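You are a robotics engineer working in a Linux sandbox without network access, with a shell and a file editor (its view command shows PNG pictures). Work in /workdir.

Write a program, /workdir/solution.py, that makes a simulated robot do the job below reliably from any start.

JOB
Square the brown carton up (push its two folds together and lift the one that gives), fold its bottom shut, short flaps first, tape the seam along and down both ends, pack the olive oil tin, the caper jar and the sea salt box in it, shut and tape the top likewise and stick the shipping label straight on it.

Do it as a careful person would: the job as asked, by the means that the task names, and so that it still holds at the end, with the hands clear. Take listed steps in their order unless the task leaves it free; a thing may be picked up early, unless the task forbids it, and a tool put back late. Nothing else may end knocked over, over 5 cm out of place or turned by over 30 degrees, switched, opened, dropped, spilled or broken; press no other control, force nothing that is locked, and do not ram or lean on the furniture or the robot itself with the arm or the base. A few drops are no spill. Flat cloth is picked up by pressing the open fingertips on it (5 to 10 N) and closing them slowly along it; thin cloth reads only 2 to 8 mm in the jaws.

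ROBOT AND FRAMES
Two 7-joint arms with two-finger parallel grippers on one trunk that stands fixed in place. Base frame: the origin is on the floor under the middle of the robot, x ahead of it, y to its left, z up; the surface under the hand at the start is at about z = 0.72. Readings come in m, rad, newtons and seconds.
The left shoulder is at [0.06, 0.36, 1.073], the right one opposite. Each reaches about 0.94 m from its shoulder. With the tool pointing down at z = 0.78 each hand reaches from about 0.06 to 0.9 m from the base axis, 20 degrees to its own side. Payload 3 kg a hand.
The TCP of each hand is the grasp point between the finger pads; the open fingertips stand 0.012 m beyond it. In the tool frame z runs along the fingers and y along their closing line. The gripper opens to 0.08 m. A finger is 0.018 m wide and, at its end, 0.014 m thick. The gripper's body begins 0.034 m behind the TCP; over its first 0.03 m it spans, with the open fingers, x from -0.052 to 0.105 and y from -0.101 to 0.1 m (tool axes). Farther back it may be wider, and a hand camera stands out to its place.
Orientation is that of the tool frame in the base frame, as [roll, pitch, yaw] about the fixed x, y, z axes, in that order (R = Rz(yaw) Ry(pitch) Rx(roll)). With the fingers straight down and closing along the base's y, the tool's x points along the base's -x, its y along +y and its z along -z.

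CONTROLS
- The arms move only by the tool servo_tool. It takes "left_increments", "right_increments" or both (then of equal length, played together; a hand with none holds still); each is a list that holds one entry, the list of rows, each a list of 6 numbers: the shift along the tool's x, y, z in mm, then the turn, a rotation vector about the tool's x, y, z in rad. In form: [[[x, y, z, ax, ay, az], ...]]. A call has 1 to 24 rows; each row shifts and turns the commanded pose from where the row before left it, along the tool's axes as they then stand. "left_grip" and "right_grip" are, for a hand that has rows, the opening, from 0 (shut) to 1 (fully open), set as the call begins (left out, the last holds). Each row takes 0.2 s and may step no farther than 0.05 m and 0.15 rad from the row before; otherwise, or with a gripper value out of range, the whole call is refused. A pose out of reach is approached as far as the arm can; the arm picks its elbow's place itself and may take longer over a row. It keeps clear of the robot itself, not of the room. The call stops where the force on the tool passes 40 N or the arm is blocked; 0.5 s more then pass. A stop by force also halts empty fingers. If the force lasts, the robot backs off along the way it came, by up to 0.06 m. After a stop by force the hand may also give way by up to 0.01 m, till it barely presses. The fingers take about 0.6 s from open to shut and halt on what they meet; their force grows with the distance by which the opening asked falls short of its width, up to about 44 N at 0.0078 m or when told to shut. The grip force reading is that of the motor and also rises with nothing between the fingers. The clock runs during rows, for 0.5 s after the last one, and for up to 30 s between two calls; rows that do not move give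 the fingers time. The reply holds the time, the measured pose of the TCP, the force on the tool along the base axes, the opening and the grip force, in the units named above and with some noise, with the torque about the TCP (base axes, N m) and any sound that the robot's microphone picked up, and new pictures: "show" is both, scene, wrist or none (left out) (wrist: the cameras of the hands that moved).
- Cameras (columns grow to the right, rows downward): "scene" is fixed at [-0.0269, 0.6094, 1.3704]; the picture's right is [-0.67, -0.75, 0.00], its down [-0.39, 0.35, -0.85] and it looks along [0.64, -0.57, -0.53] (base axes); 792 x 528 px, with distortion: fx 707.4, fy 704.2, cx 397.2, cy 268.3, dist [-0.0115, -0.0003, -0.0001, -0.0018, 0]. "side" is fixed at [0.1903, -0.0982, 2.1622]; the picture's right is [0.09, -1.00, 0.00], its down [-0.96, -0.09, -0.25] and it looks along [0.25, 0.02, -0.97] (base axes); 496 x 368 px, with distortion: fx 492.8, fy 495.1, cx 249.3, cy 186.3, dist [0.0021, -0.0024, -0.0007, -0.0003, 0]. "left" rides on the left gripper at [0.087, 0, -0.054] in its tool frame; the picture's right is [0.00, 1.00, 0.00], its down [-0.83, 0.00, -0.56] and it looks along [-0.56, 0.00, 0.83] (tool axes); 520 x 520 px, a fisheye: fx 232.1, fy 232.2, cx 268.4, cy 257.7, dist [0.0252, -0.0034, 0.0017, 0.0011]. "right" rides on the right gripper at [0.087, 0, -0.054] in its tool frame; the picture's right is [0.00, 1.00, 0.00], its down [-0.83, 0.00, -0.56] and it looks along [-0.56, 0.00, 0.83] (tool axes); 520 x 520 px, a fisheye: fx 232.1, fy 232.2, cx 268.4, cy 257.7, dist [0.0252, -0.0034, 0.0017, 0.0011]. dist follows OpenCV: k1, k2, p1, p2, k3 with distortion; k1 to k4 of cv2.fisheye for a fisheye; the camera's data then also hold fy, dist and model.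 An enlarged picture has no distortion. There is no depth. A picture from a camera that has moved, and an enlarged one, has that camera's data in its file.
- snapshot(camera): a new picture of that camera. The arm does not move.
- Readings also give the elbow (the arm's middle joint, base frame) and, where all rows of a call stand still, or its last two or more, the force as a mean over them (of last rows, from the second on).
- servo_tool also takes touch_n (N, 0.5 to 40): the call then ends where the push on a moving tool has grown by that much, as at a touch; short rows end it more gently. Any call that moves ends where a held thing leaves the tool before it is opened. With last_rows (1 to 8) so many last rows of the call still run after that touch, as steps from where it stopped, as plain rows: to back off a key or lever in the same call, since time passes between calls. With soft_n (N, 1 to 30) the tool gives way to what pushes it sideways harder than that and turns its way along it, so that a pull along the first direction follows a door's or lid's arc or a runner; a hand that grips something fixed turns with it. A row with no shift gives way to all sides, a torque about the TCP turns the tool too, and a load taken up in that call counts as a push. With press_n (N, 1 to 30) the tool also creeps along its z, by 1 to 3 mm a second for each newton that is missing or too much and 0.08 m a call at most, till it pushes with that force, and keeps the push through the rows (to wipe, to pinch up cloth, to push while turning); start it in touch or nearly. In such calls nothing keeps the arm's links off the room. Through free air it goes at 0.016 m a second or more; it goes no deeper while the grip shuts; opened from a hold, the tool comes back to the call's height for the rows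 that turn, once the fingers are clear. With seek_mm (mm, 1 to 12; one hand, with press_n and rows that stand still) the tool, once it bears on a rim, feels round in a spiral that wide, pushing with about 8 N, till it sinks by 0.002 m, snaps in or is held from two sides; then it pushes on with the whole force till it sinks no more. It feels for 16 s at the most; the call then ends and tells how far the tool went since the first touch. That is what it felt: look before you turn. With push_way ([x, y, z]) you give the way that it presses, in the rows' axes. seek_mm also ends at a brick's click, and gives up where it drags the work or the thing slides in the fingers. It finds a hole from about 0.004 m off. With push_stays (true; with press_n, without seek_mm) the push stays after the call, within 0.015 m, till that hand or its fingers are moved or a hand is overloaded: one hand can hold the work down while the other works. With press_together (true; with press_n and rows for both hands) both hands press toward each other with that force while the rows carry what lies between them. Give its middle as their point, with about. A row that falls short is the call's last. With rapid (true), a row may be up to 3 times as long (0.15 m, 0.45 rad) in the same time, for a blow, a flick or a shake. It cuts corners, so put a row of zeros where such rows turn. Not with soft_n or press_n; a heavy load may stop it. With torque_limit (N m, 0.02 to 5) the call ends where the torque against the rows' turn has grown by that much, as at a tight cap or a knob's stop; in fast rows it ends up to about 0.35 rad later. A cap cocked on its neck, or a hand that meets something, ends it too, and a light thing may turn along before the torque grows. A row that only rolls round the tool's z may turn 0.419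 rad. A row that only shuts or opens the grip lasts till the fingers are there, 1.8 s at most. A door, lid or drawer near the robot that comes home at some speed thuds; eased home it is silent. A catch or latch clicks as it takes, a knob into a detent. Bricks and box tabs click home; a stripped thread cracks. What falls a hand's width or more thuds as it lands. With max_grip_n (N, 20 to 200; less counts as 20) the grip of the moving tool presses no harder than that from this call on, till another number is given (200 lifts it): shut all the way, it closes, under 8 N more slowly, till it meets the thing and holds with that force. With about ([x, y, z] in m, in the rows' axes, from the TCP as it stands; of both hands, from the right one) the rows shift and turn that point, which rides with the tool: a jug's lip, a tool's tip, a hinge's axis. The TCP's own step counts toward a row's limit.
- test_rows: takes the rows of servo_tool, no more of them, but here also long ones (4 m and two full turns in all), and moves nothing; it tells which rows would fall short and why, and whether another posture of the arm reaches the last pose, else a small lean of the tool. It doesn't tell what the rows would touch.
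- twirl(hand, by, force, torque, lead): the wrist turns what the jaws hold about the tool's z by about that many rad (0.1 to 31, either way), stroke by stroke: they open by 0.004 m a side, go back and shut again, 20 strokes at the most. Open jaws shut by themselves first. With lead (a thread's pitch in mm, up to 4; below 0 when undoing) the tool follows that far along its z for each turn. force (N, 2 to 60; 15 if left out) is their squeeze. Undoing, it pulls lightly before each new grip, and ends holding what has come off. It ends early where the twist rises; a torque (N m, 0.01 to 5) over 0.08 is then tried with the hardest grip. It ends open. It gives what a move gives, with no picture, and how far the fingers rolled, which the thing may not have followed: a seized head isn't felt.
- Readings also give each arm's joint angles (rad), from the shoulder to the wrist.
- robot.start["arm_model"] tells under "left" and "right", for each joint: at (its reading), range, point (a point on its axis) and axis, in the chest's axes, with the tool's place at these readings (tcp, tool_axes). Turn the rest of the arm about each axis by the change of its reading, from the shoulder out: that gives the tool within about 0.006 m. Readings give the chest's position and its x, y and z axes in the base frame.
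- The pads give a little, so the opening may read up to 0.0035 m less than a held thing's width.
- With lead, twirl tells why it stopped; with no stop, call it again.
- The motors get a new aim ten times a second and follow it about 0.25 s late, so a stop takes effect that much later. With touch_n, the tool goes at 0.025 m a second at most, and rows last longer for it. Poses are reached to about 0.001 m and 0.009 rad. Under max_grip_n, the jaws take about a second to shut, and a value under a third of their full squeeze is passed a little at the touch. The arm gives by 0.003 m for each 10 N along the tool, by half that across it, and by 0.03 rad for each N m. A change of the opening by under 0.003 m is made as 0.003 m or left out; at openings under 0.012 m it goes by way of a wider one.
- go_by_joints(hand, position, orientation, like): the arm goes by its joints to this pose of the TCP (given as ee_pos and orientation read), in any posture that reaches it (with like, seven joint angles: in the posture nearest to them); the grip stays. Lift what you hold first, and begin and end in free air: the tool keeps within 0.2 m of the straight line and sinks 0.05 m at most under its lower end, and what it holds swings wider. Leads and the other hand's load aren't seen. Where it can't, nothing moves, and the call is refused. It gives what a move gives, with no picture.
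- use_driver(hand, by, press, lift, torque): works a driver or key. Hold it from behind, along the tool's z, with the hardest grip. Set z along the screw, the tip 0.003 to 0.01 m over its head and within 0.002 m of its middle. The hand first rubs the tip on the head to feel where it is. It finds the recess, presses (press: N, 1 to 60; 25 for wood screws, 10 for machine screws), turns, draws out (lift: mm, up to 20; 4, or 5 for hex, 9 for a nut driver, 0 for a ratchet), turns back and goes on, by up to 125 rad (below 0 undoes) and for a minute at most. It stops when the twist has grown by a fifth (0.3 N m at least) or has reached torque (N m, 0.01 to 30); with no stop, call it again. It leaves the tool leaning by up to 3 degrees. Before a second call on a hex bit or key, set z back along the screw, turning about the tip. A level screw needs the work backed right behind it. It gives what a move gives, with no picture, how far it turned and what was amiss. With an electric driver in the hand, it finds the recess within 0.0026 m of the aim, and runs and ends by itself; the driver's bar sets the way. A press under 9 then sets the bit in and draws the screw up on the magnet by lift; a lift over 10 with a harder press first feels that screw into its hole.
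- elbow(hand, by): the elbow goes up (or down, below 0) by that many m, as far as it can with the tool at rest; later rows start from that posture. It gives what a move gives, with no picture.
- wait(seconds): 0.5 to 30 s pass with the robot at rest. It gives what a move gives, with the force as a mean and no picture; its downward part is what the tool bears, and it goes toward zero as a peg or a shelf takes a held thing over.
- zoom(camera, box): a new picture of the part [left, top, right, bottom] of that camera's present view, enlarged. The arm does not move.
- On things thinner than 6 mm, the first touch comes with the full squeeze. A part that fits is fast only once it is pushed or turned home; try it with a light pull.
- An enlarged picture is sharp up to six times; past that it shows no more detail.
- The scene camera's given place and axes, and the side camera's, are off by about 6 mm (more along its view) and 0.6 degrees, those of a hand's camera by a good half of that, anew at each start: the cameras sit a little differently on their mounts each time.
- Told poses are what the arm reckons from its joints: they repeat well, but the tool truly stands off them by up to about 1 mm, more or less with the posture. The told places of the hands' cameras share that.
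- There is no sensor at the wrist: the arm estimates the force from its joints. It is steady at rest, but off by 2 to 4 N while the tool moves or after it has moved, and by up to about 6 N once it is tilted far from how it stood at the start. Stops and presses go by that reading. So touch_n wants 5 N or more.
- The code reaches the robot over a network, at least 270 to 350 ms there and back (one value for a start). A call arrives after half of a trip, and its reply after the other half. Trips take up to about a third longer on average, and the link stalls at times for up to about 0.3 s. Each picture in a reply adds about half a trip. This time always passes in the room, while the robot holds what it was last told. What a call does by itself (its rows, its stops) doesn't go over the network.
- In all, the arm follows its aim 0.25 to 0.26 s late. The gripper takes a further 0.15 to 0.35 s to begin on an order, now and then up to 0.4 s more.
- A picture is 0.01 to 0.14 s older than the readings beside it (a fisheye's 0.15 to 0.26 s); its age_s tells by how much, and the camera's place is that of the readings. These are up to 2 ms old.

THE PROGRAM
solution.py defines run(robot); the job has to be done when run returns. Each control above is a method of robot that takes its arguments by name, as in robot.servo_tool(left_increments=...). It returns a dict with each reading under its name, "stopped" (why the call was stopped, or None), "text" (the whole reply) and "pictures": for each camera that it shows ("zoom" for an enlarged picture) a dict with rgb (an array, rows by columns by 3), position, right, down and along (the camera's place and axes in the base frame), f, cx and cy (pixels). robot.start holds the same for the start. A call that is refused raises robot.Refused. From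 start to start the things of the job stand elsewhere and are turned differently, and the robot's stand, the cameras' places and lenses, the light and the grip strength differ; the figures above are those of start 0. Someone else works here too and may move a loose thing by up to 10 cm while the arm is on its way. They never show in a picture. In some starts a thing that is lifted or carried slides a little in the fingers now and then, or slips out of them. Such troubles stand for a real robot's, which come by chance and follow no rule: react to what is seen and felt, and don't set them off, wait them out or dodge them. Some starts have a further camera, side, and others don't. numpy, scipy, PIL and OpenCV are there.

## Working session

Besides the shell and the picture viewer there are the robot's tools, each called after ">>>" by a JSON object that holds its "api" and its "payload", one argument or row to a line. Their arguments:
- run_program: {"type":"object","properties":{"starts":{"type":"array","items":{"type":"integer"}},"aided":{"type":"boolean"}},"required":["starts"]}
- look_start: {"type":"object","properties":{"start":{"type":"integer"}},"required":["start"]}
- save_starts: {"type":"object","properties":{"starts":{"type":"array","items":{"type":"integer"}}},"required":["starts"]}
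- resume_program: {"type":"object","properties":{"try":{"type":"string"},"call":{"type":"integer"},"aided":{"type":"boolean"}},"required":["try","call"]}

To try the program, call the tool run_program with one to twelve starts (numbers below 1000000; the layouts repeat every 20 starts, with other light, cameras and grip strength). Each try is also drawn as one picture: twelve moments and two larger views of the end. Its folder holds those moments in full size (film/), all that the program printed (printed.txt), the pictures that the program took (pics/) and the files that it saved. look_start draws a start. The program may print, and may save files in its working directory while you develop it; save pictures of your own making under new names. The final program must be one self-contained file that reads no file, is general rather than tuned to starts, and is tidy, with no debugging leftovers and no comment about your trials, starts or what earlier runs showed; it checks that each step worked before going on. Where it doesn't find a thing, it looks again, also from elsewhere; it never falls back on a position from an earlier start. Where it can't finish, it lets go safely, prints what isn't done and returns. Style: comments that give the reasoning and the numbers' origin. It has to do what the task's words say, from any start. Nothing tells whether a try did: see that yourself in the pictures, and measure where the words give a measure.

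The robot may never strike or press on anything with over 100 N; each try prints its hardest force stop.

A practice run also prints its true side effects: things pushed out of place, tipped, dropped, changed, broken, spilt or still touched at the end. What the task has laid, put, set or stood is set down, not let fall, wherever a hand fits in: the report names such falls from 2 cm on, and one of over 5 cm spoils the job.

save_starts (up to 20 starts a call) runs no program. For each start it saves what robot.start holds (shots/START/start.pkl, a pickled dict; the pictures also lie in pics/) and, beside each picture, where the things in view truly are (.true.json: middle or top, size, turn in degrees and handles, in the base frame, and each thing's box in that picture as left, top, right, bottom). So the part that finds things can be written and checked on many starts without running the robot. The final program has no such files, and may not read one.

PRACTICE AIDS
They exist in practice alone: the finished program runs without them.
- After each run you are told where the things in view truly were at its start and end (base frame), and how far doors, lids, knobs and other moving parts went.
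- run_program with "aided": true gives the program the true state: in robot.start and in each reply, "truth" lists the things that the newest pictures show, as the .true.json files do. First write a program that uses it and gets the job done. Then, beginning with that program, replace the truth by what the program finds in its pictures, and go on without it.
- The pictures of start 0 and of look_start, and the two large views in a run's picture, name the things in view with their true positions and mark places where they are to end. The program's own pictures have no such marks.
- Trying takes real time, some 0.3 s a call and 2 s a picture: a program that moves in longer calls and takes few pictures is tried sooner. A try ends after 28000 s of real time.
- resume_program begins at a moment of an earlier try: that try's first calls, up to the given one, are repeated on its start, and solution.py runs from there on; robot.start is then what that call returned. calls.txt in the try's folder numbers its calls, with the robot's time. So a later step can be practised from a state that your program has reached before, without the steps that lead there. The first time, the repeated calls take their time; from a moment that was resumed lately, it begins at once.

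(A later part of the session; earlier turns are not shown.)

```bash
cd /workdir; cat dev/src/c_vision.py
```

```text
# ---------------------------------------------------------------- pictures

# Colours as hue, its tolerance, and least and greatest saturation in the plane
# (log red/green, log blue/green), with white at the origin. Light and shade
# leave these alone, and the table's blue tells each camera's colour cast.
TABLE_CHROMA = (-0.18, 0.13)
TINTS = {'table': (144, 28, 0.13, 0.38), 'card': (-59, 16, 0.29, 0.66), 'red': (-5, 16, 0.6, 9),
         TIN: (-108, 20, 0.3, 9), JAR: (39, 20, 0.4, 9), SALT: (140, 18, 0.45, 9)}


def ramp(value, middle, width):
    return np.clip(0.5 + (value - middle) / width, 0, 1)


class Eye:
    """What is learned about a hand camera: its colour cast and how it sits on its mount."""

    def __init__(self, rgb):
        seen = rgb[60:300, 100:420].reshape(-1, 3) + 3.0
        chroma = np.log(seen[:, ::2] / seen[:, 1:2])
        middle = vec(*TABLE_CHROMA)
        for radius in (0.2, 0.12, 0.08, 0.08):      # climb to the table's cluster
            near = np.linalg.norm(chroma - middle, axis=1) < radius
            if not near.any():
                raise Trouble('the table is not in view')
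            middle = np.median(chroma[near], axis=0)
        self.cast = (middle - TABLE_CHROMA).astype(np.float32)
        self.table_level = float(np.median(seen[near, 1]))
        self.mount = np.zeros(6)                    # shift and turn, in the camera's axes


class View:
    """A fisheye picture with its place in the room."""

    def __init__(self, picture, eye):
        self.picture, self.eye, self.tints = picture, eye, {}
        self.rgb = cv2.GaussianBlur(picture['rgb'].astype(np.float32), (0, 0), 0.6)
        smooth = cv2.GaussianBlur(self.rgb, (0, 0), 0.7) + 3
        a, b = np.moveaxis(np.log(smooth[..., ::2] / smooth[..., 1:2]) - eye.cast, -1, 0)
        self.hue, self.saturation = np.degrees(np.arctan2(b, a)), np.hypot(a, b)
        self.level = smooth[..., 1] / eye.table_level
        self.settle()

    def settle(self):
        told = np.array([self.picture[key] for key in ('right', 'down', 'along')]).T
        self.position = self.picture['position'] + told @ self.eye.mount[:3]
        self.axes = told @ Rotation.from_rotvec(self.eye.mount[3:]).as_matrix()

    def tint(self, name):
        """From 0 to 1 for each pixel: how well it has this colour, or one of these."""
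        if name not in self.tints:
            if isinstance(name, tuple):
                match = np.max([self.tint(one) for one in name], axis=0)
            elif name == 'white':
                match = ramp(-self.saturation, -0.13, 0.06) * ramp(self.level, 1.1, 0.2)
            else:
                hue, spread, least, most = TINTS[name]
                match = (ramp(-abs(wrap(self.hue - hue)), -spread, 8)
                         * ramp(self.saturation, least, 0.06) * ramp(-self.saturation, -most, 0.1))
            self.tints[name] = match.astype(np.float32)
        return self.tints[name]

    def project(self, points):
        """Pixels of these points, and whether each lies in the free part of the picture."""
        c = self.picture
        x, y, z = np.moveaxis((points - self.position) @ self.axes, -1, 0)
        across = np.hypot(x, y) + 1e-12
        angle = np.arctan2(across, z)
        scale = angle * np.polyval([*c['dist'][::-1], 1], angle ** 2) / across
        u, v = c['f'] * x * scale + c['cx'], c['fy'] * y * scale + c['cy']
        # The image circle ends at 62 degrees; the hand's own fingers begin 15 degrees under the middle.
        return np.stack([u, v], -1).astype(np.float32), (angle < 1.05) & (y * scale < 0.26)

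    def sample(self, image, points):
        """The image's values at an array of points, rows by columns by 3."""
        pixels, free = self.project(points)
        return cv2.remap(image, pixels[..., 0], pixels[..., 1], cv2.INTER_LINEAR), free


def first_hit(blocks, origin, rays):
    """How far each ray runs till it meets a block."""
    inverse = np.linalg.inv(blocks[:, 1:])
    start = np.einsum('bi,bij->bj', origin - blocks[:, 0], inverse)
    way = np.einsum('ri,bij->rbj', rays, inverse)
    way[abs(way) < 1e-9] = 1e-9
    a, b = -start / way, (1 - start) / way
    enter, leave = np.minimum(a, b).max(-1), np.maximum(a, b).min(-1)
    return np.where((enter < leave) & (enter > 0), enter, np.inf).min(1)


class Outline:
    """Points on those edges of a model that a view sees against something behind."""

    def __init__(self, blocks, view, spacing=0.006):
        eye = np.einsum('bi,bij->bj', view.position - blocks[:, 0], np.linalg.inv(blocks[:, 1:]))
        facing = np.stack([eye < 0, eye > 1], -1)
        index, local, way = [], [], []
        for b, k, s, t in itertools.product(range(len(blocks)), range(3), (0, 1), (0, 1)):
            i, j = (k + 1) % 3, (k + 2) % 3
            count = int(np.linalg.norm(blocks[b, k + 1]) / spacing)
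            if count and facing[b, i, s] != facing[b, j, t]:
                spots = np.zeros((count, 3))
                spots[:, i], spots[:, j], spots[:, k] = s, t, (np.arange(count) + 0.5) / count
                index += [b] * count
                local += [*spots]
                way += [blocks[b, k + 1]] * count
        self.index, self.local = np.array(index), np.array(local)
        points = self.points(blocks)
        sight = points - view.position
        distance = np.linalg.norm(sight, axis=1)
        out = unit(np.cross(way, sight))
        middles = blocks[:, 0] + blocks[:, 1:].sum(1) / 2
        out *= np.sign(((points - middles[self.index]) * out).sum(1))[:, None]
        pixel = distance / view.picture['f']
        behind = first_hit(blocks, view.position, unit(sight + out * pixel[:, None] * 1.5)) - distance
        keep = (behind > 0.006) & view.project(points)[1]
        self.index, self.local, self.out = self.index[keep], self.local[keep], out[keep]
        self.pixel, self.bare = pixel[keep], np.isinf(behind[keep])

    def points(self, blocks):
        own = blocks[self.index]
        return own[:, 0] + np.einsum('ni,nij->nj', self.local, own[:, 1:])

    def search(self, blocks, view, tint, reach):
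        """For each point, how many pixels farther out the picture has its edge, and how clearly."""
        steps = np.arange(-reach - 3, reach + 3.1, 0.5)
        line = self.points(blocks)[:, None] + (self.out * self.pixel[:, None])[:, None] * steps[:, None]
        colour, own = view.sample(view.rgb, line)[0], view.sample(view.tint(tint), line)[0]
        slope = np.linalg.norm(colour[:, 2:] - colour[:, :-2], axis=-1)
        before, at, after = slope[:, 4:-6], slope[:, 5:-5], slope[:, 6:-4]
        contrast = at / (colour[:, 6:-6].mean(-1) + 25)
        # The thing's colour has to lie inside the edge and, on the bare outline, not outside it.
        clear = np.clip(contrast / 0.12, 0, 1) ** 2 * own[:, 1:-11] * (1 - 0.8 * self.bare[:, None] * own[:, 11:-1])
        clear *= (at >= before) & (at > after)
        best = np.argmax(clear * np.sqrt(contrast) * np.exp(-(steps[6:-6] / reach) ** 2), axis=1)
        pick = np.arange(len(best)), best
        bend = np.minimum(before[pick] - 2 * at[pick] + after[pick], -1e-6)
        return steps[6:-6][best] + np.clip((before[pick] - after[pick]) / bend / 4, -0.25, 0.25), clear[pick]


def fit(model, guess, spread, views, tint, calibrate=False, reaches=(12, 8, 5, 3, 2, 2)):
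    """Pull the model's edges onto those in the pictures; returns its numbers and the share that agree.

    spread is how far each number may be from the guess. With calibrate, the
    mounts of the cameras are fitted too (told to be off by about 3 mm and 0.35 degrees).
    """
    eyes = list(dict.fromkeys(view.eye for view in views)) if calibrate else []
    count = len(guess)
    prior = np.concatenate([guess, np.zeros(6 * len(eyes))])
    scale = np.concatenate([spread, np.tile([0.003] * 3 + [0.005] * 3, len(eyes))])
    numbers = np.concatenate([guess, *(eye.mount for eye in eyes)]).astype(float)
    agree = 0.0
    for reach in reaches:
        blocks = model(numbers[:count])
        nudged = [model(numbers[:count] + step * 1e-3) for step in np.diag(spread)]
        slopes, misses, weights = [], [], []
        for view in views:
            outline = Outline(blocks, view)
            if not len(outline.index):
                continue
            miss, weight = outline.search(blocks, view, tint, reach)
            points, out = outline.points(blocks), outline.out / outline.pixel[:, None]
            slope = np.zeros((len(points), len(numbers)))
            slope[:, :count] = np.stack([((outline.points(b) - points) * out).sum(1) * 1e3 for b in nudged], 1)
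            if calibrate:
                k = count + 6 * eyes.index(view.eye)
                lever = np.cross(points - view.position, out)
                slope[:, k:k + 6] = -np.hstack([out @ view.axes, lever @ view.axes]) * scale[k:k + 6]
            slopes, misses, weights = slopes + [slope], misses + [miss], weights + [weight]
        if not slopes:
            return numbers[:count], 0.0
        slope, miss, weight = np.vstack(slopes), np.concatenate(misses), np.concatenate(weights)
        step = np.zeros(len(numbers))
        for tolerance in (reach, reach / 2, reach / 3, reach / 3):
            # Neighbouring points err together, so each counts for a quarter.
            robust = weight / (1 + ((miss - slope @ step) / tolerance) ** 2) ** 2 / 4
            step = np.linalg.solve(slope.T @ (slope * robust[:, None]) + np.eye(len(step)),
                                   slope.T @ (miss * robust) + (prior - numbers) / scale)
        numbers += step * scale
        agree = float(np.mean((abs(miss - slope @ step) < 1.3) & (weight > 0.2)))
        for k, eye in enumerate(eyes):
            eye.mount = numbers[count + 6 * k:count + 6 * k + 6].copy()
        for view in views:
            view.settle()
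    return numbers[:count], agree


# The room from above, in squares of 2 mm: all that the arms can reach on the table.
GRID = 0.002
PLAN_X, PLAN_Y = np.arange(0.1, 1.15, GRID), np.arange(-0.85, 0.55, GRID)


def from_above(view, tint, z):
    """Where on the level z the view shows that colour, rows along x and columns along y."""
    points = np.stack([*np.meshgrid(PLAN_X, PLAN_Y, indexing='ij'), np.full((len(PLAN_X), len(PLAN_Y)), z)], -1)
    match, free = view.sample(view.tint(tint), points)
    return ((match > 0.5) & free).astype(np.uint8)


def patches(view, tint, z, close=0.008, least=0.0004):
    """The patches of a colour on the level z, each as its outline's points."""
    size = int(close / GRID) | 1
    mask = cv2.morphologyEx(from_above(view, tint, z), cv2.MORPH_CLOSE, np.ones((size, size)))
    mask = cv2.morphologyEx(mask, cv2.MORPH_OPEN, np.ones((3, 3)))
    outlines = cv2.findContours(mask, cv2.RETR_EXTERNAL, cv2.CHAIN_APPROX_NONE)[0]
    return [np.column_stack([PLAN_X[o[:, 0, 1]], PLAN_Y[o[:, 0, 0]]]).astype(np.float32)
            for o in outlines if cv2.contourArea(o) * GRID ** 2 > least]


def rectangle(points):
    """x, y, the yaw of the longer side, length and width of the least rectangle round the points."""
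    (x, y), (a, b), yaw = cv2.minAreaRect(points * 1000)
    return x / 1000, y / 1000, wrap(yaw if a > b else yaw + 90, period=180), max(a, b) / 1000, min(a, b) / 1000


def best_fit(tries, views, tint, spread, least):
    """Of several (model, guess) pairs the fit that agrees best, as (numbers, model), or None."""
    results = [(*fit(model, guess, spread, views, tint), model) for model, guess in tries]
    numbers, agree, model = max(results, key=lambda result: result[1], default=(None, 0, None))
    return (numbers, model) if agree > least else None


def find_table(views):
    """The x of the table's front edge and the y of its left and right edges."""
    blue = np.max([from_above(view, 'table', TABLE) for view in views], axis=0)
    blue = cv2.morphologyEx(blue, cv2.MORPH_OPEN, np.ones((3, 3)))
    count, labels, stats, _ = cv2.connectedComponentsWithStats(blue)
    if count < 2:
        raise Trouble('the table is not in view')
    blue = labels == 1 + np.argmax(stats[1:, cv2.CC_STAT_AREA])
    columns = blue[:, blue.any(0)]
    front = float(np.percentile(PLAN_X[columns.argmax(0)], 25))
    rows = blue[(PLAN_X > front + 0.02) & (PLAN_X < front + 0.4)]
    rows = rows[rows.any(1)]
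    return (front, float(np.percentile(PLAN_Y[::-1][rows[:, ::-1].argmax(1)], 75)),
            float(np.percentile(PLAN_Y[rows.argmax(1)], 25)))


def find_flat_carton(views, on_table):
    tries = []
    for view in views:
        for patch in patches(view, 'card', TABLE + 0.008, least=0.03):
            x, y, yaw, length, width = rectangle(patch)
            if on_table(x, y):
                middle = Place(x, y, wrap(yaw + 90, period=180)).shifted(0, HALF_W)
                tries.append((lying_carton, vec(*middle.numbers, 2)))
    found = best_fit(tries, views, 'card', (0.02, 0.02, 5, 0.1), 0.6)
    return found and Place(*found[0][:3])


def find_gun(views, on_table):
    """The gun shows two red patches: the round hub and the long handle."""
    tries = []
    for view in views:
        shapes = [rectangle(patch) for patch in patches(view, 'red', GUN_Z + 0.02)]
        for hub, handle in itertools.permutations([s for s in shapes if on_table(*s[:2])], 2):
            way = vec(*hub[:2]) - handle[:2]
            if hub[4] > 0.06 and handle[3] > 0.09 and abs(np.linalg.norm(way) - np.linalg.norm(GUN_ROLL)) < 0.025:
                yaw = math.degrees(math.atan2(way[1], way[0]) - math.atan2(GUN_ROLL[1], GUN_ROLL[0]))
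                tries.append((gun_model, Place(*hub[:2], yaw).shifted(*-GUN_ROLL[:2]).numbers))
    found = best_fit(tries, views, 'red', (0.01, 0.01, 5), 0.5)
    return found and Place(*found[0], GUN_Z)


def find_label(views, where, z=LABEL_Z):
    tries = []
    for view in views:
        for patch in patches(view, 'white', z, close=0.012, least=0.004):
            x, y, yaw, length, width = rectangle(patch)
            if where(x, y) and abs(length - LABEL_L) < 0.02 and abs(width - LABEL_W) < 0.02:
                tries.append((label_model(z), vec(x, y, yaw)))
    found = best_fit(tries, views, 'white', (0.01, 0.01, 5), 0.5)
    return found and Place(*found[0], z)


def find_good(name, views, on_table):
    size = GOODS[name]
    tint = (SALT, 'white') if name == SALT else name
    tries = []
    for view in views:
        for patch in patches(view, name, TABLE + size[2] - 0.004, close=0.016, least=0.001):
            x, y, yaw, length, width = rectangle(patch)
            if on_table(x, y):
                # The salt box's blue leaves out a white band along one side.
                sides = (-0.008, 0.008) if name == SALT else (0,)
                tries += [(good_model(name, size), Place(x, y, yaw).shifted(0, side).numbers) for side in sides]
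    found = best_fit(tries, views, tint, (0.01, 0.01, 10), 0.35)
    place = found and Place(*found[0])
    if place and name == TIN:
        # Its x is to point to the brass spout.
        ends = np.array([[place.at(s * x, 0, 0.025) for x in (0.066, 0.068, 0.07)] for s in (1, -1)])
        colours = np.sum([view.sample(view.rgb, ends)[0] for view in views], axis=(0, 2)) + 1
        place = place.shifted(0, 0, 180 * np.argmax(colours[:, 0] / colours[:, 2]))
    return place


def find_leaflet(view, room):
    """The x of the foot of the leaflet that leans at the back of the table, and the y of its two ends."""
    white = from_above(view, 'white', TABLE)
    white[:, (PLAN_Y > room.left - 0.02) | (PLAN_Y < room.right - 0.02)] = 0
    white[PLAN_X < room.front + 0.2] = 0
    white = cv2.morphologyEx(white, cv2.MORPH_CLOSE, np.ones((3, 3)))
    # Only the leaflet is white over 0.16 m across; the label is narrower.
    white = cv2.morphologyEx(white, cv2.MORPH_OPEN, np.ones((1, int(0.16 / GRID))))
    columns = white.any(0)
    if columns.sum() * GRID < 0.2:
        return None
    y, x = PLAN_Y[columns], PLAN_X[white[:, columns].argmax(0)]
    foot = x < np.percentile(x, 30) + 0.03
    # It is 0.42 m wide; the feeder may hide its left end.
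    return float(np.percentile(x[foot], 5)), float(max(y[foot].max(), y[foot].min() + 0.42)), float(y[foot].min())
```

```bash
cd /workdir; cat dev/src/e_room.py; cat dev/p2.py; cat dev/v1.py
```

```text
# ---------------------------------------------------------------- room to work

def dots(blocks, spacing=0.015):
    """Points all over the surfaces of these blocks."""
    points = []
    for corner, *edges in blocks:
        ticks = [np.linspace(0, 1, int(np.linalg.norm(edge) / spacing) + 2) for edge in edges]
        grid = np.stack(np.meshgrid(*ticks), -1).reshape(-1, 3)
        points.append(corner + grid[(grid % 1 == 0).any(1)] @ edges)
    return np.vstack(points)


# In tool axes, from the robot's description and its pictures: the body, the
# plug opposite the camera, the camera, and the wrist behind them.
HAND = dots(np.vstack([cuboid((0, 0, -0.044), (0.05, 0.202, 0.02)), cuboid((0, 0, -0.08), (0.064, 0.202, 0.045)),
                       cuboid((-0.04, 0, -0.075), (0.024, 0.04, 0.05)), cuboid((0.0875, 0, -0.054), (0.035, 0.036, 0.036))]))
WRIST = dots(cuboid((0, 0, -0.19), (0.1, 0.1, 0.17)), 0.03)
FINGER = dots(np.vstack([cuboid((0, 0.007, 0), (0.018, 0.014, 0.024)), cuboid((0, 0.013, -0.025), (0.021, 0.026, 0.018))]))
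GUN_BODY = np.vstack([cuboid((0, 0, 0), (0.13, 0.022, 0.032)), disc(GUN_ROLL, 0.055, 0.058),
                      cuboid((0.2, -0.015, 0), (0.09, 0.04, 0.058), rot(Z, -30))])


def hand_dots(poses, opening=OPEN):
    finger = FINGER + Y * opening / 2
    local = np.vstack([HAND, WRIST, finger, finger * (1, -1, 1)])
    return np.vstack([position + local @ turn.T for position, turn in poses])


def thinned(*clouds):
    """One point for each cube of 8 mm, and only those lower than the leaflet's top, the highest thing there."""
    points = np.vstack(clouds)
    points = points[points[:, 2] < TABLE + 0.28]
    return points[np.unique(np.round(points / 0.008), axis=0, return_index=True)[1]]


def prism(place, x, y, top, corners=4):
    """An upright solid as the rows (normal, offset) of its faces; x and y are half its sides."""
    faces = [(*Z, top)]
    for k in range(corners):
        normal = rot(Z, place.yaw + 360 * k / corners) @ X
        faces.append((*normal, normal @ place.origin + (y if k % 2 else x)))
    return np.array(faces)


def good_solid(name, place):
    length, width, height = GOODS[name]
    if name == TIN:                             # its spout stands out by 12 mm at +x
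        return prism(place.shifted(0.006, 0), length / 2 + 0.006, width / 2, TABLE + height)
    return prism(place, length / 2, width / 2, TABLE + height, 8 if name == JAR else 4)


def gap(points, solid):
    return float((points @ solid[:, :3].T - solid[:, 3]).max(1).min()) if len(points) else 1.0


class Room:
    """Where the things on the table stand, and how near a set of points comes to them."""

    def __init__(self, front, left, right):
        self.front, self.left, self.right = front, left, right
        self.goods, self.gun, self.label, self.leaflet = {}, None, None, None

    def on_table(self, x, y, margin=0.0):
        return self.front + margin < x < self.front + 0.7 - margin and self.right + margin < y < self.left - margin

    def solids(self):
        slope = vec(-0.8, 0, 0.6)               # the leaflet leans back by 37 degrees
        foot, left, right = self.leaflet
        return {
            'leaflet': np.array([(*slope, slope @ vec(foot, 0, TABLE)), (*Y, left), (*-Y, -right), (*Z, TABLE + 0.265)]),
            # The feeder, with the label that juts out of it.
            'feeder': prism(self.label.shifted(0.0275, 0), 0.0595, 0.06, LABEL_Z),
            'label': np.vstack([prism(self.label, LABEL_L / 2, LABEL_W / 2, LABEL_Z), (*-Z, 0.003 - LABEL_Z)]),
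            'roll': prism(self.gun.shifted(*GUN_ROLL[:2]), 0.055, 0.055, TABLE + 0.058, 8),
            'handle': prism(self.gun, 0.065, 0.012, TABLE + 0.046),
            'nose': prism(self.gun.shifted(0.2, -0.015, -30), 0.045, 0.02, TABLE + 0.058),
            # The next table: pots and a cruet up to 0.1 m tall, from 0.05 m beyond the edge.
            'next table': np.array([(*-Y, -self.left - 0.045), (*Z, TABLE + 0.1)]),
            **{name: good_solid(name, place) for name, place in self.goods.items()}}

    @staticmethod
    def gaps(points, solids):
        low = points[points[:, 2] < TABLE + 0.13]
        return {name: gap(points if name == 'leaflet' else low, solid) for name, solid in solids.items()}

    def choose(self, options, skip=(), extra=None, price=None):
        """The best of (cost, choice, points) options, where points is a function; returns (choice, goods in its way).

        Coming within 20 mm of a thing costs more the nearer it is, and 4 mm is
        too near. With a price, goods may be in the way at that cost each.
        """
        solids = {name: solid for name, solid in {**self.solids(), **(extra or {})}.items() if name not in skip}
        best = 50.0, None, []
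        for cost, choice, points in sorted(options, key=lambda option: option[0]):
            if cost >= best[0]:
                break
            blocking = []
            for name, room in self.gaps(points(), solids).items():
                nearness = (max(0.02 - room, 0) / 0.008) ** 2 + 100 * (room < 0.004)
                if price is not None and name in GOODS and nearness > price:
                    nearness, blocking = price, blocking + [name]
                cost += nearness
            if cost < best[0]:
                best = cost, choice, blocking
        return best[1:]


def around(place, reach, step=0.01):
    ticks = np.arange(-reach, reach + 1e-6, step)
    return [(place.origin[0] + x, place.origin[1] + y) for x in ticks for y in ticks]


def between(a, b, count):
    return [Place(*(a.numbers + (b.numbers - a.numbers) * k), a.origin[2]) for k in np.linspace(0, 1, count)]


def sweep(cloud, *places):
    return lambda: np.vstack([place.level(0).spread(cloud) for place in places])


def carton_dots(rim, lower, skew=0, long=0):
    return dots(standing_carton(rim, lower)(vec(0, 0, 0, skew, 0, long, 0, long)), 0.02)


def taping_way(box):
    """The gun's frames where it reaches farthest out."""
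    r = ROLLER_R
    return [gun_at(box, *spot) for spot in ((END + r + 0.012, -0.03, -25), (END + 0.03, 0.02, -25), (END, r, -25),
                                            (-END - r, -0.052, 54), (-END - 0.03, -0.052, 40))]


class Clouds:
    """All that the carton, the hands and the gun pass through in each step, about a place at the origin."""

    def __init__(self):
        here = Place(0, 0, 0)
        upended, upright = here.level(RIM_UPENDED), here.level(RIM_UPRIGHT)
        self.flat = thinned(dots(lying_carton(vec(0, 0, 0, 2)), 0.02))
        self.squaring = thinned(
            self.flat, dots(lying_carton(vec(0, -SQUARE_DRIFT, 0, 60)), 0.02),
            hand_dots([pose for rise, slack in ((2, 0.021), (14, 0), (25, 0), (35, 0), (48, 0), (62, 0.02))
                       for pose in squaring(here, rise, slack)], 0.05),
            hand_dots([level_pinch(here, vec(x, -SQUARE_DRIFT - 0.07, TABLE + 0.125), 0) for x in (-0.1, -0.15)], 0.04))
        self.upended = thinned(carton_dots(RIM_UPENDED, 0))
        self.skewed = thinned(self.upended, carton_dots(RIM_UPENDED, 0, skew=32),
                              hand_dots([short_push(upended, s, bend) for s in (1, -1) for bend in (0, 150)]))
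        gun = dots(GUN_BODY, 0.02)
        taping = [np.vstack([origin + gun @ axes.T for origin, axes in taping_way(box)]
                            + [hand_dots([hold_side(box, -0.008), long_press(box, 1, 90), long_press(box, -1, 90)])])
                  for box in (upended, upright)]
        self.bottom = thinned(self.upended, taping[0])
        self.top = thinned(taping[1], *(carton_dots(RIM_UPRIGHT, 90, long=bend) for bend in (-90, -115, -140)),
                           hand_dots([splaying(upright, s, -140) for s in (1, -1)], 0.06))
        clamps = [clamping(upended, s, room) for s in (1, -1) for room in (0, 0.03)]
        middle = upended.level(RIM_UPENDED - HEIGHT / 2)
        self.clamping = thinned(self.upended, hand_dots(clamps, 0.05))
        self.on_end = thinned(dots(carton_on_end(np.zeros(7)), 0.02), hand_dots(
            [carried(pose, middle.origin, quarter_turn(middle, here.level(TABLE + END)))[-1] for pose in clamps], 0.05))
        self.shut = thinned(dots(cuboid((0, 0, TABLE + 0.053), (2 * END, 0.148, 0.106)), 0.02))


def taping_places(room):
    """(cost, place) where the right arm can roll the gun over the carton and down both ends.

    By the arm's model that takes 0.42 to 0.5 m from its shoulder: nearer, the
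    gun's handle meets the arm, farther, the arm is stretched. The seam has to
    point somewhat left of the line from the shoulder, the more so the nearer.
    """
    for distance, bearing in itertools.product(np.arange(0.42, 0.501, 0.01), np.arange(4, 42, 1.5)):
        x, y, _ = SHOULDER[RIGHT] + rot(Z, bearing) @ X * distance
        overhang = room.front + 0.1 - x         # the roller presses 0.085 m before the middle
        if overhang < 0.01:
            cost = ((distance - 0.455) / 0.025) ** 2 + ((bearing - 21) / 14) ** 2 + (max(overhang + 0.02, 0) / 0.02) ** 2
            yield cost, Place(x, y, 25 + 0.7 * bearing - 130 * (distance - 0.44))


def plan_squaring(room, clouds, flat, price=None):
    """Where to slide the flat carton so that both hands fit at its folds."""
    def sliding(place):
        # At the start it may lie nearer to a thing than is otherwise allowed.
        return np.vstack([sweep(clouds.squaring, place)(), sweep(clouds.flat * (0.97, 0.97, 1), *between(flat, place, 4)[1:])()])

    options = []
    for (x, y), turn in itertools.product(around(flat, 0.15, 0.015), (0, -12, 12, -24, 24, -36, 36)):
        place = Place(x, y, flat.yaw + turn)
        under = [place.at(-HEIGHT / 2, side) for side in (HALF_L, -HALF_L - 2 * HALF_W)]
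        if all(room.on_table(*point[:2]) for point in under) and x > 0.39 and abs(place.yaw) < 36:
            way = place.apart(flat) + abs(turn) * 0.004
            cost = (way > 0.001) * 0.6 + way / 0.08 + (max(0.44 - x, 0) / 0.04) ** 2 + (place.yaw / 30) ** 2
            options.append((cost, place, lambda place=place: sliding(place)))
    return room.choose(options, price=price)


def plan_bottom(room, clouds, price=None):
    """Where to tape the bottom; from there the carton is also turned on the spot to yaw 0."""
    def turning(place):
        return np.vstack([sweep(clouds.bottom, place)(),
                          sweep(clouds.upended, *between(place, Place(*place.origin[:2], 0), 4)[1:])()])
    return room.choose([(cost, place, lambda place=place: turning(place)) for cost, place in taping_places(room)], price=price)


def plan_short_flaps(room, clouds, station, price=None):
    """Near the station, with the seam across the robot so that each hand has one end."""
    def shifting(place):
        return np.vstack([sweep(clouds.skewed, place)(), sweep(clouds.upended, *between(place, station, 5)[1:-1])()])
    places = [Place(x, y, yaw) for x, y in around(station, 0.08, 0.02) for yaw in (70, 80, 90) if x > room.front + 0.1]
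    return room.choose([((place.apart(station) / 0.06) ** 2 + abs(place.yaw - 80) / 30, place,
                         lambda place=place: shifting(place)) for place in places], price=price)


def plan_clamping(room, clouds, station, price=None):
    """The smooth fingers can turn the carton and push it across its seam, but not along it."""
    places = [Place(*station.origin[:2], yaw).shifted(0, aside)
              for yaw in (0, -10, 10) for aside in np.arange(-0.1, 0.121, 0.01)]
    return room.choose([(place.apart(station) / 0.08 + abs(place.yaw) / 15, place, sweep(clouds.clamping, place))
                        for place in places], price=price)


def plan_on_end(room, clouds, near, price=None):
    places = [Place(x, y, yaw) for x, y in around(near, 0.12, 0.015) for yaw in (-10, 0) if x > max(room.front + 0.06, 0.42)]
    return room.choose([((place.apart(near) / 0.1) ** 2 + (max(0.5 - place.origin[0], 0) / 0.08) ** 2 + abs(place.yaw + 10) / 40,
                         place, sweep(clouds.on_end, place)) for place in places], price=price)


def label_way(label, swing):
    """The hand's way to the label's near end, 20 mm in and 12 mm over it, and back with the label."""
    def at(x, z):
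        return label_pinch(label.at(x - LABEL_L / 2 + 0.02, 0, z + 0.012), label.yaw, 35, swing)
    return [at(-0.04, 0.03), at(-0.04, -0.006), at(-0.004, -0.006), at(0, 0)], [
        at(-0.01, 0.004), at(-0.03, 0.015), at(-0.06, 0.04), at(-0.08, 0.13)]


def carton_solid(box, half_width, top):
    return prism(box, END, half_width, top)


def plan_label(room, box):
    """How far to swing the hand so that it passes the shut carton on its way to the label; None if it can't."""
    options = [(abs(swing) / 20, swing, lambda swing=swing: hand_dots(sum(label_way(room.label, swing), []), 0.04))
               for swing in (0, -15, 15, -30, 30, -45, 45)]
    return room.choose(options, skip=('label', 'feeder', *GOODS),
                       extra={'carton': carton_solid(box, HALF_W + BOARD, RIM_UPRIGHT + BOARD)})[0]


def plan_top(room, clouds, price=None):
    """Where to pack and tape the top, leaving a way to the label."""
    options = []
    for cost, place in taping_places(room):
        swing = plan_label(room, place)
        options.append((cost + (10 if swing is None else abs(swing) / 20), place, sweep(clouds.top, place)))
    return room.choose(options, price=price)

from p1 import *
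cl=Clouds()
for i in (10,15,8):
  room,flat,T=room_of(i); S=room.solids(); print(i,room.gun.numbers*100,room.label.numbers*100,room.front,room.right)
  out=[]
  for cost,p in taping_places(room):
    g=room.gaps(sweep(cl.top,p)(),S); g={k:round(v*1000) for k,v in g.items() if v<0.02 and k not in GOODS}
    if min(g.values(),default=9)>-3: out.append((round(cost+sum(((20-v)/8)**2 for v in g.values()),1),'%.2f %.2f %.0f'%tuple(p.numbers),g,plan_label(room,p)))
  out.sort(key=lambda o:o[0])
  for o in out[:6]+[o for o in out[6:] if o[3] is not None][:3]: print('  ',o)
for i in range(20):
  room,flat,T=room_of(i); print(i,fp((flat,[])),fp(plan_squaring(room,cl,flat,2.5)),end=' |\n'[1+i%2])
import glob,json,time,sys
exec(open('/workdir/dev/src/a_base.py').read()+open('/workdir/dev/src/c_vision.py').read())
np.set_printoptions(precision=1,suppress=True,linewidth=200)
def load(name):
    p=json.load(open(name+'.json')); p['rgb']=cv2.imread(name+'.png')[...,::-1].copy(); return p
def rundir(i): return glob.glob(f'/workdir/runs/04[01]_start{i}')[0]
def survey(i):
    d=rundir(i); P={(v,h):load(f'{d}/{v}_{h}') for v in ('v0','v1') for h in HANDS}
    eye={h:Eye(P['v0',h]['rgb']) for h in HANDS}; return {k:View(p,eye[k[1]]) for k,p in P.items()},eye,json.load(open(d+'/truth.json'))
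if __name__=='__main__':
  for i in list(range(20))+[30]:
    t0=time.time(); V,eye,T=survey(i); v0=[V['v0',h] for h in HANDS]
    f,l,r=find_table(v0); on=lambda x,y:x>f and r<y<l
    def err(p,n,dy=0,per=360,key='centre',dx=0):
        if p is None: return '   None    '
        if n not in T: return ' notruth '
        c=T[n][key]; c=c[0] if key=='handles' else c
        e=Place(c[0],c[1],T[n]['yaw']+dy).local(p.origin)*1000
        return '%4.0f%4.0f%5.1f'%(e[0]-dx,e[1],wrap(p.yaw-T[n]['yaw']-dy,period=per))
    c=find_flat_carton(v0,on); s=f'{i:2d} {f:.3f} {l:.3f} {r:.3f} C'+err(c,'brown carton',90)
    if c:
        p,a=fit(lying_carton,vec(*c.numbers,2),(0.02,0.02,5,0.1),list(V.values()),'card',True); s+=' cal'+err(Place(*p[:3]),'brown carton',90)+' %.2f'%a
    s+=' G'+err(find_gun(v0,on),'red tape gun',key='handles',dx=7)+' L'+err(find_label(v0,on),'shipping label',90,180)
    for n in GOODS: s+=' '+n[-3:]+err(find_good(n,v0[:1],on),n,0,180 if n!=JAR else 1e-3)
    lf=find_leaflet(v0,l,r)
    print(s,lf and '%.2f %.2f %.2f'%lf,'%.1fs'%(time.time()-t0))
```

```bash
cd /workdir; cat dev/lib1.py dev/lib2.py; cat dev/e8.py dev/e10.py
```

```text
def swing(z):
    a=np.cross(-Z,z); s=np.linalg.norm(a)
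    return np.eye(3) if s<1e-9 else rot(a,np.degrees(np.arctan2(s,-z[2])))
def twist(h,R):
    M=swing(R[:,2]).T@R@DOWN.T; mid=60 if h=='right' else -80
    return (np.degrees(np.arctan2(M[1,0],M[0,0]))-mid+180)%360-180+mid
def route(h,a,c):
    (p0,R0),(p1,R1)=a,c; t0,t1=twist(h,R0),twist(h,R1)
    s0,s1=[Rot.from_matrix(swing(R[:,2])).as_rotvec() for R in (R0,R1)]
    n=int((abs(t1-t0)+np.degrees(np.linalg.norm(s1-s0)))/7.5)+1
    return [(p0+(p1-p0)*k,Rot.from_rotvec(s0+(s1-s0)*k).as_matrix()@down(t0+(t1-t0)*k)) for k in np.linspace(0,1,n+1)[1:]]
def go(b,h,*poses,**kw):
    way=[]; a=b.cmd[h]
    for c in poses: way+=route(h,a,c); a=c
    return b.move(**{h:way},**kw)
def shift(P,d): return (P[0]+d,P[1])
TH=0.0037; FL=0.0705
class Box:
    def __init__(s,c,yaw,top): s.o=A(c[0],c[1],top); s.C=rot(Z,yaw); s.yaw=yaw
    def at(s,*p): return s.o+s.C@A(*p)
def locate(b,top,name=None,cams=('scene','left')):
    b.state('loc',cams,name=name); c,yaw=cartonpose(b); return Box(c,(yaw+60)%180-60,top)
def short_pose(k,s,al,back=0,lean=25):
    C=k.C; r=np.interp(al,[0,90,120,150,160],[.055,.055,.05,.044,.043])
    R=C@rot(Y,s*lean)@frame(-Z,-s*Y); n=C@rot(Y,-s*al)@(s*X); u=C@rot(Y,-s*al)@Z
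    return touch1(R,k.at(s*0.105,s*0.01,-.004)+n*(TH+back)+u*r,n,0.08,-s*C[:,0]),R
def fold_short(b,k,amax,a0=0):
    S=lambda s,*a:short_pose(k,s,*a)
    go(b,'left',up(S(-1,a0,0.04),0.12),gl=0.08); go(b,'right',shift(up(S(1,a0,0.04),0.12),A(0.05,-0.15,0)),up(S(1,a0,0.04),0.12),gr=0.08)
    b.move(left=S(-1,a0,0.03),right=S(1,a0,0.03))
    b.move(left=S(-1,a0),right=S(1,a0),step=0.005)
    for xs in (np.arange(a0+3,31,3),np.arange(35,amax+1,5)):
        r=b.move(left=[S(-1,x) for x in xs],right=[S(1,x) for x in xs],hold=2,tag='short'); b.state(cams=('left',))
        if r['stopped']: break
    xs=np.arange(amax-5,49,-8)
    b.move(left=[S(-1,x,0.002) for x in xs]+[up(S(-1,50),0.1)],right=[S(1,x,0.002) for x in xs]+[up(S(1,50),0.1)])
def edge(k,s,be,lift=0):
    C=k.C; lam=np.interp(be,[0,25,45,80],[20,35,35,55]); d=np.interp(be,[0,15,40,70,90],[.004,.004,.002,.001,.002])
    R=C@rot(X,-s*lam)@frame(-Z,s*Y); n=C@rot(X,s*be)@(s*Y); u=C@rot(X,s*be)@Z
    p=k.at(0,s*0.07,0)+n*TH+u*FL
    p=p-R@A(0,0,0.012) if be+lam<90 else p-u*np.interp(be,[55,80],[0.009,0.016])-R@A(0.009,0,0.012)
    return p+Z*(lift-d),R
def fold_long(b,k):
    C=k.C; y=C[:,1]; R=C@rot(X,-8)@frame(-Z,Y)
    hold=lambda z:(touch(R,k.at(0,0.028,z),Z,0.08),R)
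    go(b,'right',shift(edge(k,-1,0,0.1),-y*0.14),gr=0.06)
    go(b,'left',hold(0.12),gl=0.08); b.move(left=hold(0.05),step=0.02); b.move(left=hold(-0.008),step=0.005,tag='hold')
    b.move(right=[shift(edge(k,-1,0,0.02),-y*0.05),edge(k,-1,0,0.015)]); b.move(right=edge(k,-1,0),step=0.003)
    b.move(right=[edge(k,-1,x) for x in np.arange(2,39,2)],hold=2,tag='B38'); b.state(cams=('left',))
    b.move(left=[hold(0.07),shift(hold(0.12),y*0.04)],step=0.02)
    b.move(left=edge(k,1,0,0.012),gl=0.06); b.move(left=edge(k,1,0),step=0.003)
    b.move(left=[edge(k,1,x) for x in np.arange(2,39,2)],hold=2,tag='A38'); b.state(cams=('left',))
    xs=np.arange(41,93,3)
    b.move(left=[edge(k,1,x) for x in xs],right=[edge(k,-1,x) for x in xs],hold=2,tag='shut')
    xs=np.arange(85,44,-8)
    b.move(left=[edge(k,1,x,0.004) for x in xs]+[shift(edge(k,1,45,0.1),y*0.06)],right=[edge(k,-1,x,0.004) for x in xs]+[shift(edge(k,-1,45,0.1),-y*0.06)])
def gun_grip(og,yaw):
    G=rot(Z,yaw); return og+G@TG,G@DOWN
def take_gun(b,P):
    go(b,'right',up(P,0.3),up(P,0.06),gr=0.05); b.move(right=P,step=0.02); b.grip('right',0,hold=3,tag='gun')
    b.move(right=up(P,0.04),step=0.01); b.move(right=up(P,0.36),step=0.03)
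def put_gun(b,P):
    go(b,'right',up(P,0.36),step=0.03,turn=0.1); b.move(right=up(P,0.02),step=0.03); b.move(right=P,step=0.004,hold=1,tag='gun down')
    b.grip('right',0.05,hold=2); b.move(right=up(P,0.3))
def tape_start(b,k):
    C=k.C; E=0.1087; r=0.012
    g=lambda x,z,lean:gunpose(k.at(x,0,z+TH),lean,C)
    Rl=C@rot(Y,-25)@frame(-Z,-X); P=lambda z:(touch(Rl,k.at(-0.085,0,TH+z),Z,0.05),Rl)
    go(b,'right',(b.cmd['right'][0]+A(0.12,0,0),g(0,0,0)[1]),turn=0.1,step=0.03,tag='work')
    go(b,'left',P(0.12),gl=0.05); b.move(left=P(0.06),step=0.02); b.move(left=P(-0.006),step=0.005,hold=2,tag='holdboth')
    go(b,'right',shift(g(E+0.04,0.09,-10),-C[:,1]*0.15),g(E+0.04,0.09,-10),turn=0.1,step=0.03,tag='work')
    b.move(right=g(E+r+0.012,-0.055,-10),step=0.02)
    b.move(right=g(E+r-0.007,-0.055,-10),step=0.003,hold=2,tag='on')
    b.move(right=[g(E+r-0.007,0,-10)]+[g(E+(r-0.006)*np.cos(a),(r-0.004)*np.sin(a),-10+10*np.sin(a)) for a in np.linspace(0,np.pi/2,6)]+[g(0.05,r-0.004,0)],step=0.005,hold=2,tag='top')
    b.state(cams=('left',))
    b.move(left=P(0.06),step=0.01)
    Rl=C@rot(X,-40)@frame(-Z,Y); H=lambda z:(touch(Rl,k.at(0,0.055,TH+z),Z,0.08),Rl)
    go(b,'left',shift(P(0.08),C[:,1]*0.15),shift(H(0.06),C[:,1]*0.06),H(0.015),gl=0.08); b.move(left=H(-0.004),step=0.003,hold=2,tag='side')
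    b.move(right=[g(-0.04,r-0.004,15),g(-E,r-0.004,40)],step=0.008,tag='edge')
    b.move(right=[g(-E-(r-0.006)*np.sin(a),(r-0.004)*np.cos(a),40+4*np.sin(a)) for a in np.linspace(0,np.pi/2,6)]+[g(-E-r+0.006,-0.055,44)],step=0.004,hold=2,tag='leg'); print(b.q('right'))
    return g
def flap_pinch(k,s,x=0.0,lift=0):
    return k.at(x,s*(0.07+TH/2),FL-0.018+lift),k.C@DOWN
def shift_by_flap(b,h,k,k2,s):
    go(b,h,flap_pinch(k,s,0,0.1),**{'g'+h[0]:0.04}); b.move(**{h:flap_pinch(k,s)},step=0.02); b.grip(h,0,hold=2,tag='pinch')
    b.move(**{h:flap_pinch(k2,s,0,0.001)},step=0.015,turn=0.08,hold=1,tag='moved'); b.grip(h,0.04,hold=1); b.move(**{h:flap_pinch(k2,s,0,0.1)})
import re
def probe(b,left=None,right=None):
    ways={h:w for h,w in (('left',left),('right',right)) if w is not None}
    n=max(len(w) for w in ways.values()); ways={h:w+[w[-1]]*(n-len(w)) for h,w in ways.items()}
    return b.r.test_rows(**{h+'_increments':[b.rows(h,w)] for h,w in ways.items()})
def look_end(b,k,s,name):
    C=k.C; cp=k.at(s*0.22,0.10,0.03); V=campose(cp,k.at(s*0.11,0,-0.04)-cp,C@A(0,0,-1))
    go(b,'left',(V[0]+C@A(0,0.1,0.08),V[1]),V); b.zoom('left',[130,130,390,390],name)
E=0.1087; RR=0.012
TG=A(0.04,0,0.002)
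def gunp(k,x,z,lean):
    Gw=k.C@rot(Y,-lean)@G0
    return k.at(x,0,z+TH)+Gw@(TG-ROLLER),Gw@DOWN
def diag(k,z,x=-0.04,lam=42,az=48):
    R=k.C@rot(Z,-az)@rot(Y,-lam)@frame(-Z,X)
    return touch(R,k.at(x,0,TH+z),Z,0.08),R
def sidep(k,z,lam=35):
    R=k.C@rot(X,-lam)@frame(-Z,Y); return touch(R,k.at(0,0.055,TH+z),Z,0.08),R
def tape(b,k):
    C=k.C; r=RR; g=lambda *a:gunp(k,*a); y=C[:,1]
    go(b,'right',shift(g(0.06,0.11,-10),-y*0.10),turn=0.1,step=0.03,tag='work')
    go(b,'right',g(E+0.02,0.08,-15),g(E+0.03,0.02,-25),turn=0.1,step=0.03,tag='work')
    b.move(right=g(E+r+0.012,-0.03,-25),step=0.02)
    b.move(right=g(E+r-0.009,-0.03,-25),step=0.003,hold=2,tag='on')
    b.move(right=[g(E+r-0.009,0,-25)]+[g(E+(r-0.008)*np.cos(a),(r-0.004)*np.sin(a),-25+10*np.sin(a)) for a in np.linspace(0,np.pi/2,6)]+[g(0.05,r-0.004,-10)],step=0.005,hold=2,tag='top')
    b.state(cams=('left','scene'),name='t')
    b.move(left=diag(k,0.04),step=0.01)
    go(b,'left',shift(diag(k,0.08),y*0.15),shift(sidep(k,0.08),y*0.10),sidep(k,0.015)); b.move(left=sidep(k,-0.008),step=0.003,hold=2,tag='side')
    b.move(right=[g(-0.04,r-0.004,15),g(-E+0.01,r-0.004,30)],step=0.008,hold=2,tag='edge')
    b.move(right=[g(-E-r*0.5,r-0.005,40),g(-E-r-0.004,0.002,52),g(-E-r-0.004,-0.006,52)],step=0.004,hold=2,tag='round')
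    b.move(right=g(-E-r+0.006,-0.008,52),step=0.003,hold=2,tag='in')
    b.move(right=[g(-E-r+0.006,-0.03,52),g(-E-r+0.006,-0.052,51)],step=0.004,hold=2,tag='leg'); print(b.q('right'))
    for th in (44,40):
        if 'snap' in b.move(right=g(-E-r+0.005,-0.052,th),turn=0.03,hold=2,tag=f'cut{th}')['text']: break
    b.move(right=g(-E-0.03,-0.052,40),step=0.004,hold=2,tag='off'); b.state('off',name='o')
    b.move(right=[g(-E-0.04,0.05,30),shift(g(-E,0.08,0),-y*0.2)])
    b.move(left=sidep(k,0.05),step=0.02)
T=0.72
def run(robot):
    b=Bot(robot)
    t=b.truth['brown carton']; c=np.array(t['centre']); c[2]=T
    C=rot(Z,t['yaw']+90)
    def tip(side,lean,y,z,dx=0):
        R=C@rot(X,-side*lean)@frame(-Z,side*Y)
        return c+C@A(dx,y,z)-R@A(-0.009,0,0.012),R
    L=lambda d,z=0: tip(1,8,0.105-d,0.003+z); R=lambda d,z=0: tip(-1,8,-0.245+d,0.009+z)
    b.move(left=L(-0.01,0.1),right=R(-0.006,0.1),gl=0.05,gr=0.05)
    b.move(left=L(-0.01),right=R(-0.006),step=0.01,tag='down')
    b.move(left=L(0.011),right=R(0.011),step=0.002,hold=2)
    b.move(left=L(0.011),right=R(0.011,0.015),step=0.002,hold=2)
    def pre(a): return np.interp(a,[8,14,25,60,90,125],[0.011,0.006,0.003,0.002,0.001,0.0])
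    def both(th,sh):
        phi=max(0,th-62); lam=np.interp(th,[30,62],[8,14])
        a=np.radians(th-phi); f=np.radians(phi); p=pre(th)
        yl=-0.105+0.21*np.cos(f)+sh; zl=0.21*np.sin(f)
        yr=-0.105-0.14*np.cos(a)+sh; zr=0.14*np.sin(a)
        return tip(1,lam,yl+0.003*np.sin(np.radians(th))-p,zl+0.003-0.003*np.sin(f)), tip(-1,np.interp(th,[20,60],[8,0]),yr+p-0.004*np.sin(np.radians(min(th,90))),zr+0.004-0.005*np.sin(a))
    def go(ths,tag,sh):
        w=[both(x,s) for x,s in zip(ths,np.interp(ths,[10,60],[0,sh]))]
        b.move(left=[x[0] for x in w],right=[x[1] for x in w],hold=2,tag=tag); b.state(tag,name=tag)
    go(np.arange(10,63,2),'a062',-0.07)
    go(np.arange(64,123,3),'a122',-0.07); go(np.arange(119,61,-3),'b062',-0.07)
    l,r=b.cmd['left'],b.cmd['right']
    b.move(left=(l[0]+A(0,0.02,0.01),l[1]),right=(r[0]+A(0,-0.03,-0.005),r[1]),step=0.004,tag='rel')
    b.move(left=(l[0]+A(0,0.2,0.25),l[1]),right=(r[0]+A(0,-0.03,0.08),r[1]),tag='away'); b.state('away',('scene','right'),name='c')
    def drag(th1,over,tag):
        t=b.truth['brown carton']; c=np.array(t['centre']); c[2]=T; C=rot(Z,t['yaw']+90)
        th0=[b.truth[k]['now'] for k in ('brown carton left wall','brown carton right wall') if k in b.truth][0]
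        Rr=C@frame(-Z,-Y)
        def P(th,d): return c+C@A(0,-0.105+0.02-0.14*np.cos(np.radians(th)),0.0074+0.14*np.sin(np.radians(th))+0.012-d),Rr
        b.move(right=P(th0,-0.02)); b.move(right=P(th0,0),step=0.004)
        ths=np.r_[np.arange(th0+2,th1,3),th1]
        b.move(right=[P(x,over) for x in ths],hold=2,tag=tag); b.state(tag,('scene','right'),name=tag)
        b.move(right=[P(x,np.interp(x,[90,120],[-0.002,0])) for x in np.arange(th1,84,-3)]+[P(84,-0.05)]); b.state(tag+'r',('scene','right'))
    drag(121,0.002,'d121'); drag(121,0.002,'e121'); drag(150,0.002,'f150'); drag(172,0.002,'g172')
T=0.72
def run(robot):
    b=Bot(robot)
    l,r=b.cmd['left'],b.cmd['right']
    b.move(left=(l[0]+A(0,0.05,0.25),l[1]),right=(r[0]+A(0,-0.03,0.15),r[1]))
    b.move(right=(A(0.55,-0.55,1.1),down(0)))
    P=A(0.418,-0.25,0.846)
    R=rot(Z,-20)@frame(X,Y)
    b.move(left=[(A(0.35,-0.1,1.05),rot(Y,50)@R),(P-A(0.06,0,-0.05),R),(P-A(0.05,0,0),R)],gl=0.04,tag='pre'); b.state('pre',('scene','left'),name='a')
    b.move(left=(P,R),step=0.02,tag='at')
    b.grip('left',0,hold=3,tag='grip'); b.state('grip',name='b')
    b.move(left=(P+A(0,0.02,0.08),R),step=0.02,hold=3,tag='lift'); b.state('lift',name='c')
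    b.move(left=(A(0.55,-0.2,1.0),rot(Y,90)@R),step=0.02,turn=0.1,hold=3,tag='tip'); b.state('tip',name='d')
    R2=rot(Z,90)@rot(Y,90)@R
    b.move(left=(A(0.50,-0.13,0.97),R2),step=0.02,turn=0.1,hold=3,tag='yaw'); b.state('yaw',name='e')
    b.move(left=(A(0.50,-0.13,T+0.241-0.022+0.001),R2),step=0.004,hold=3,tag='set'); b.state('set',name='f')
    b.grip('left',0.03,hold=3,tag='open'); b.state('open',name='g')
    print(b.truth)
```

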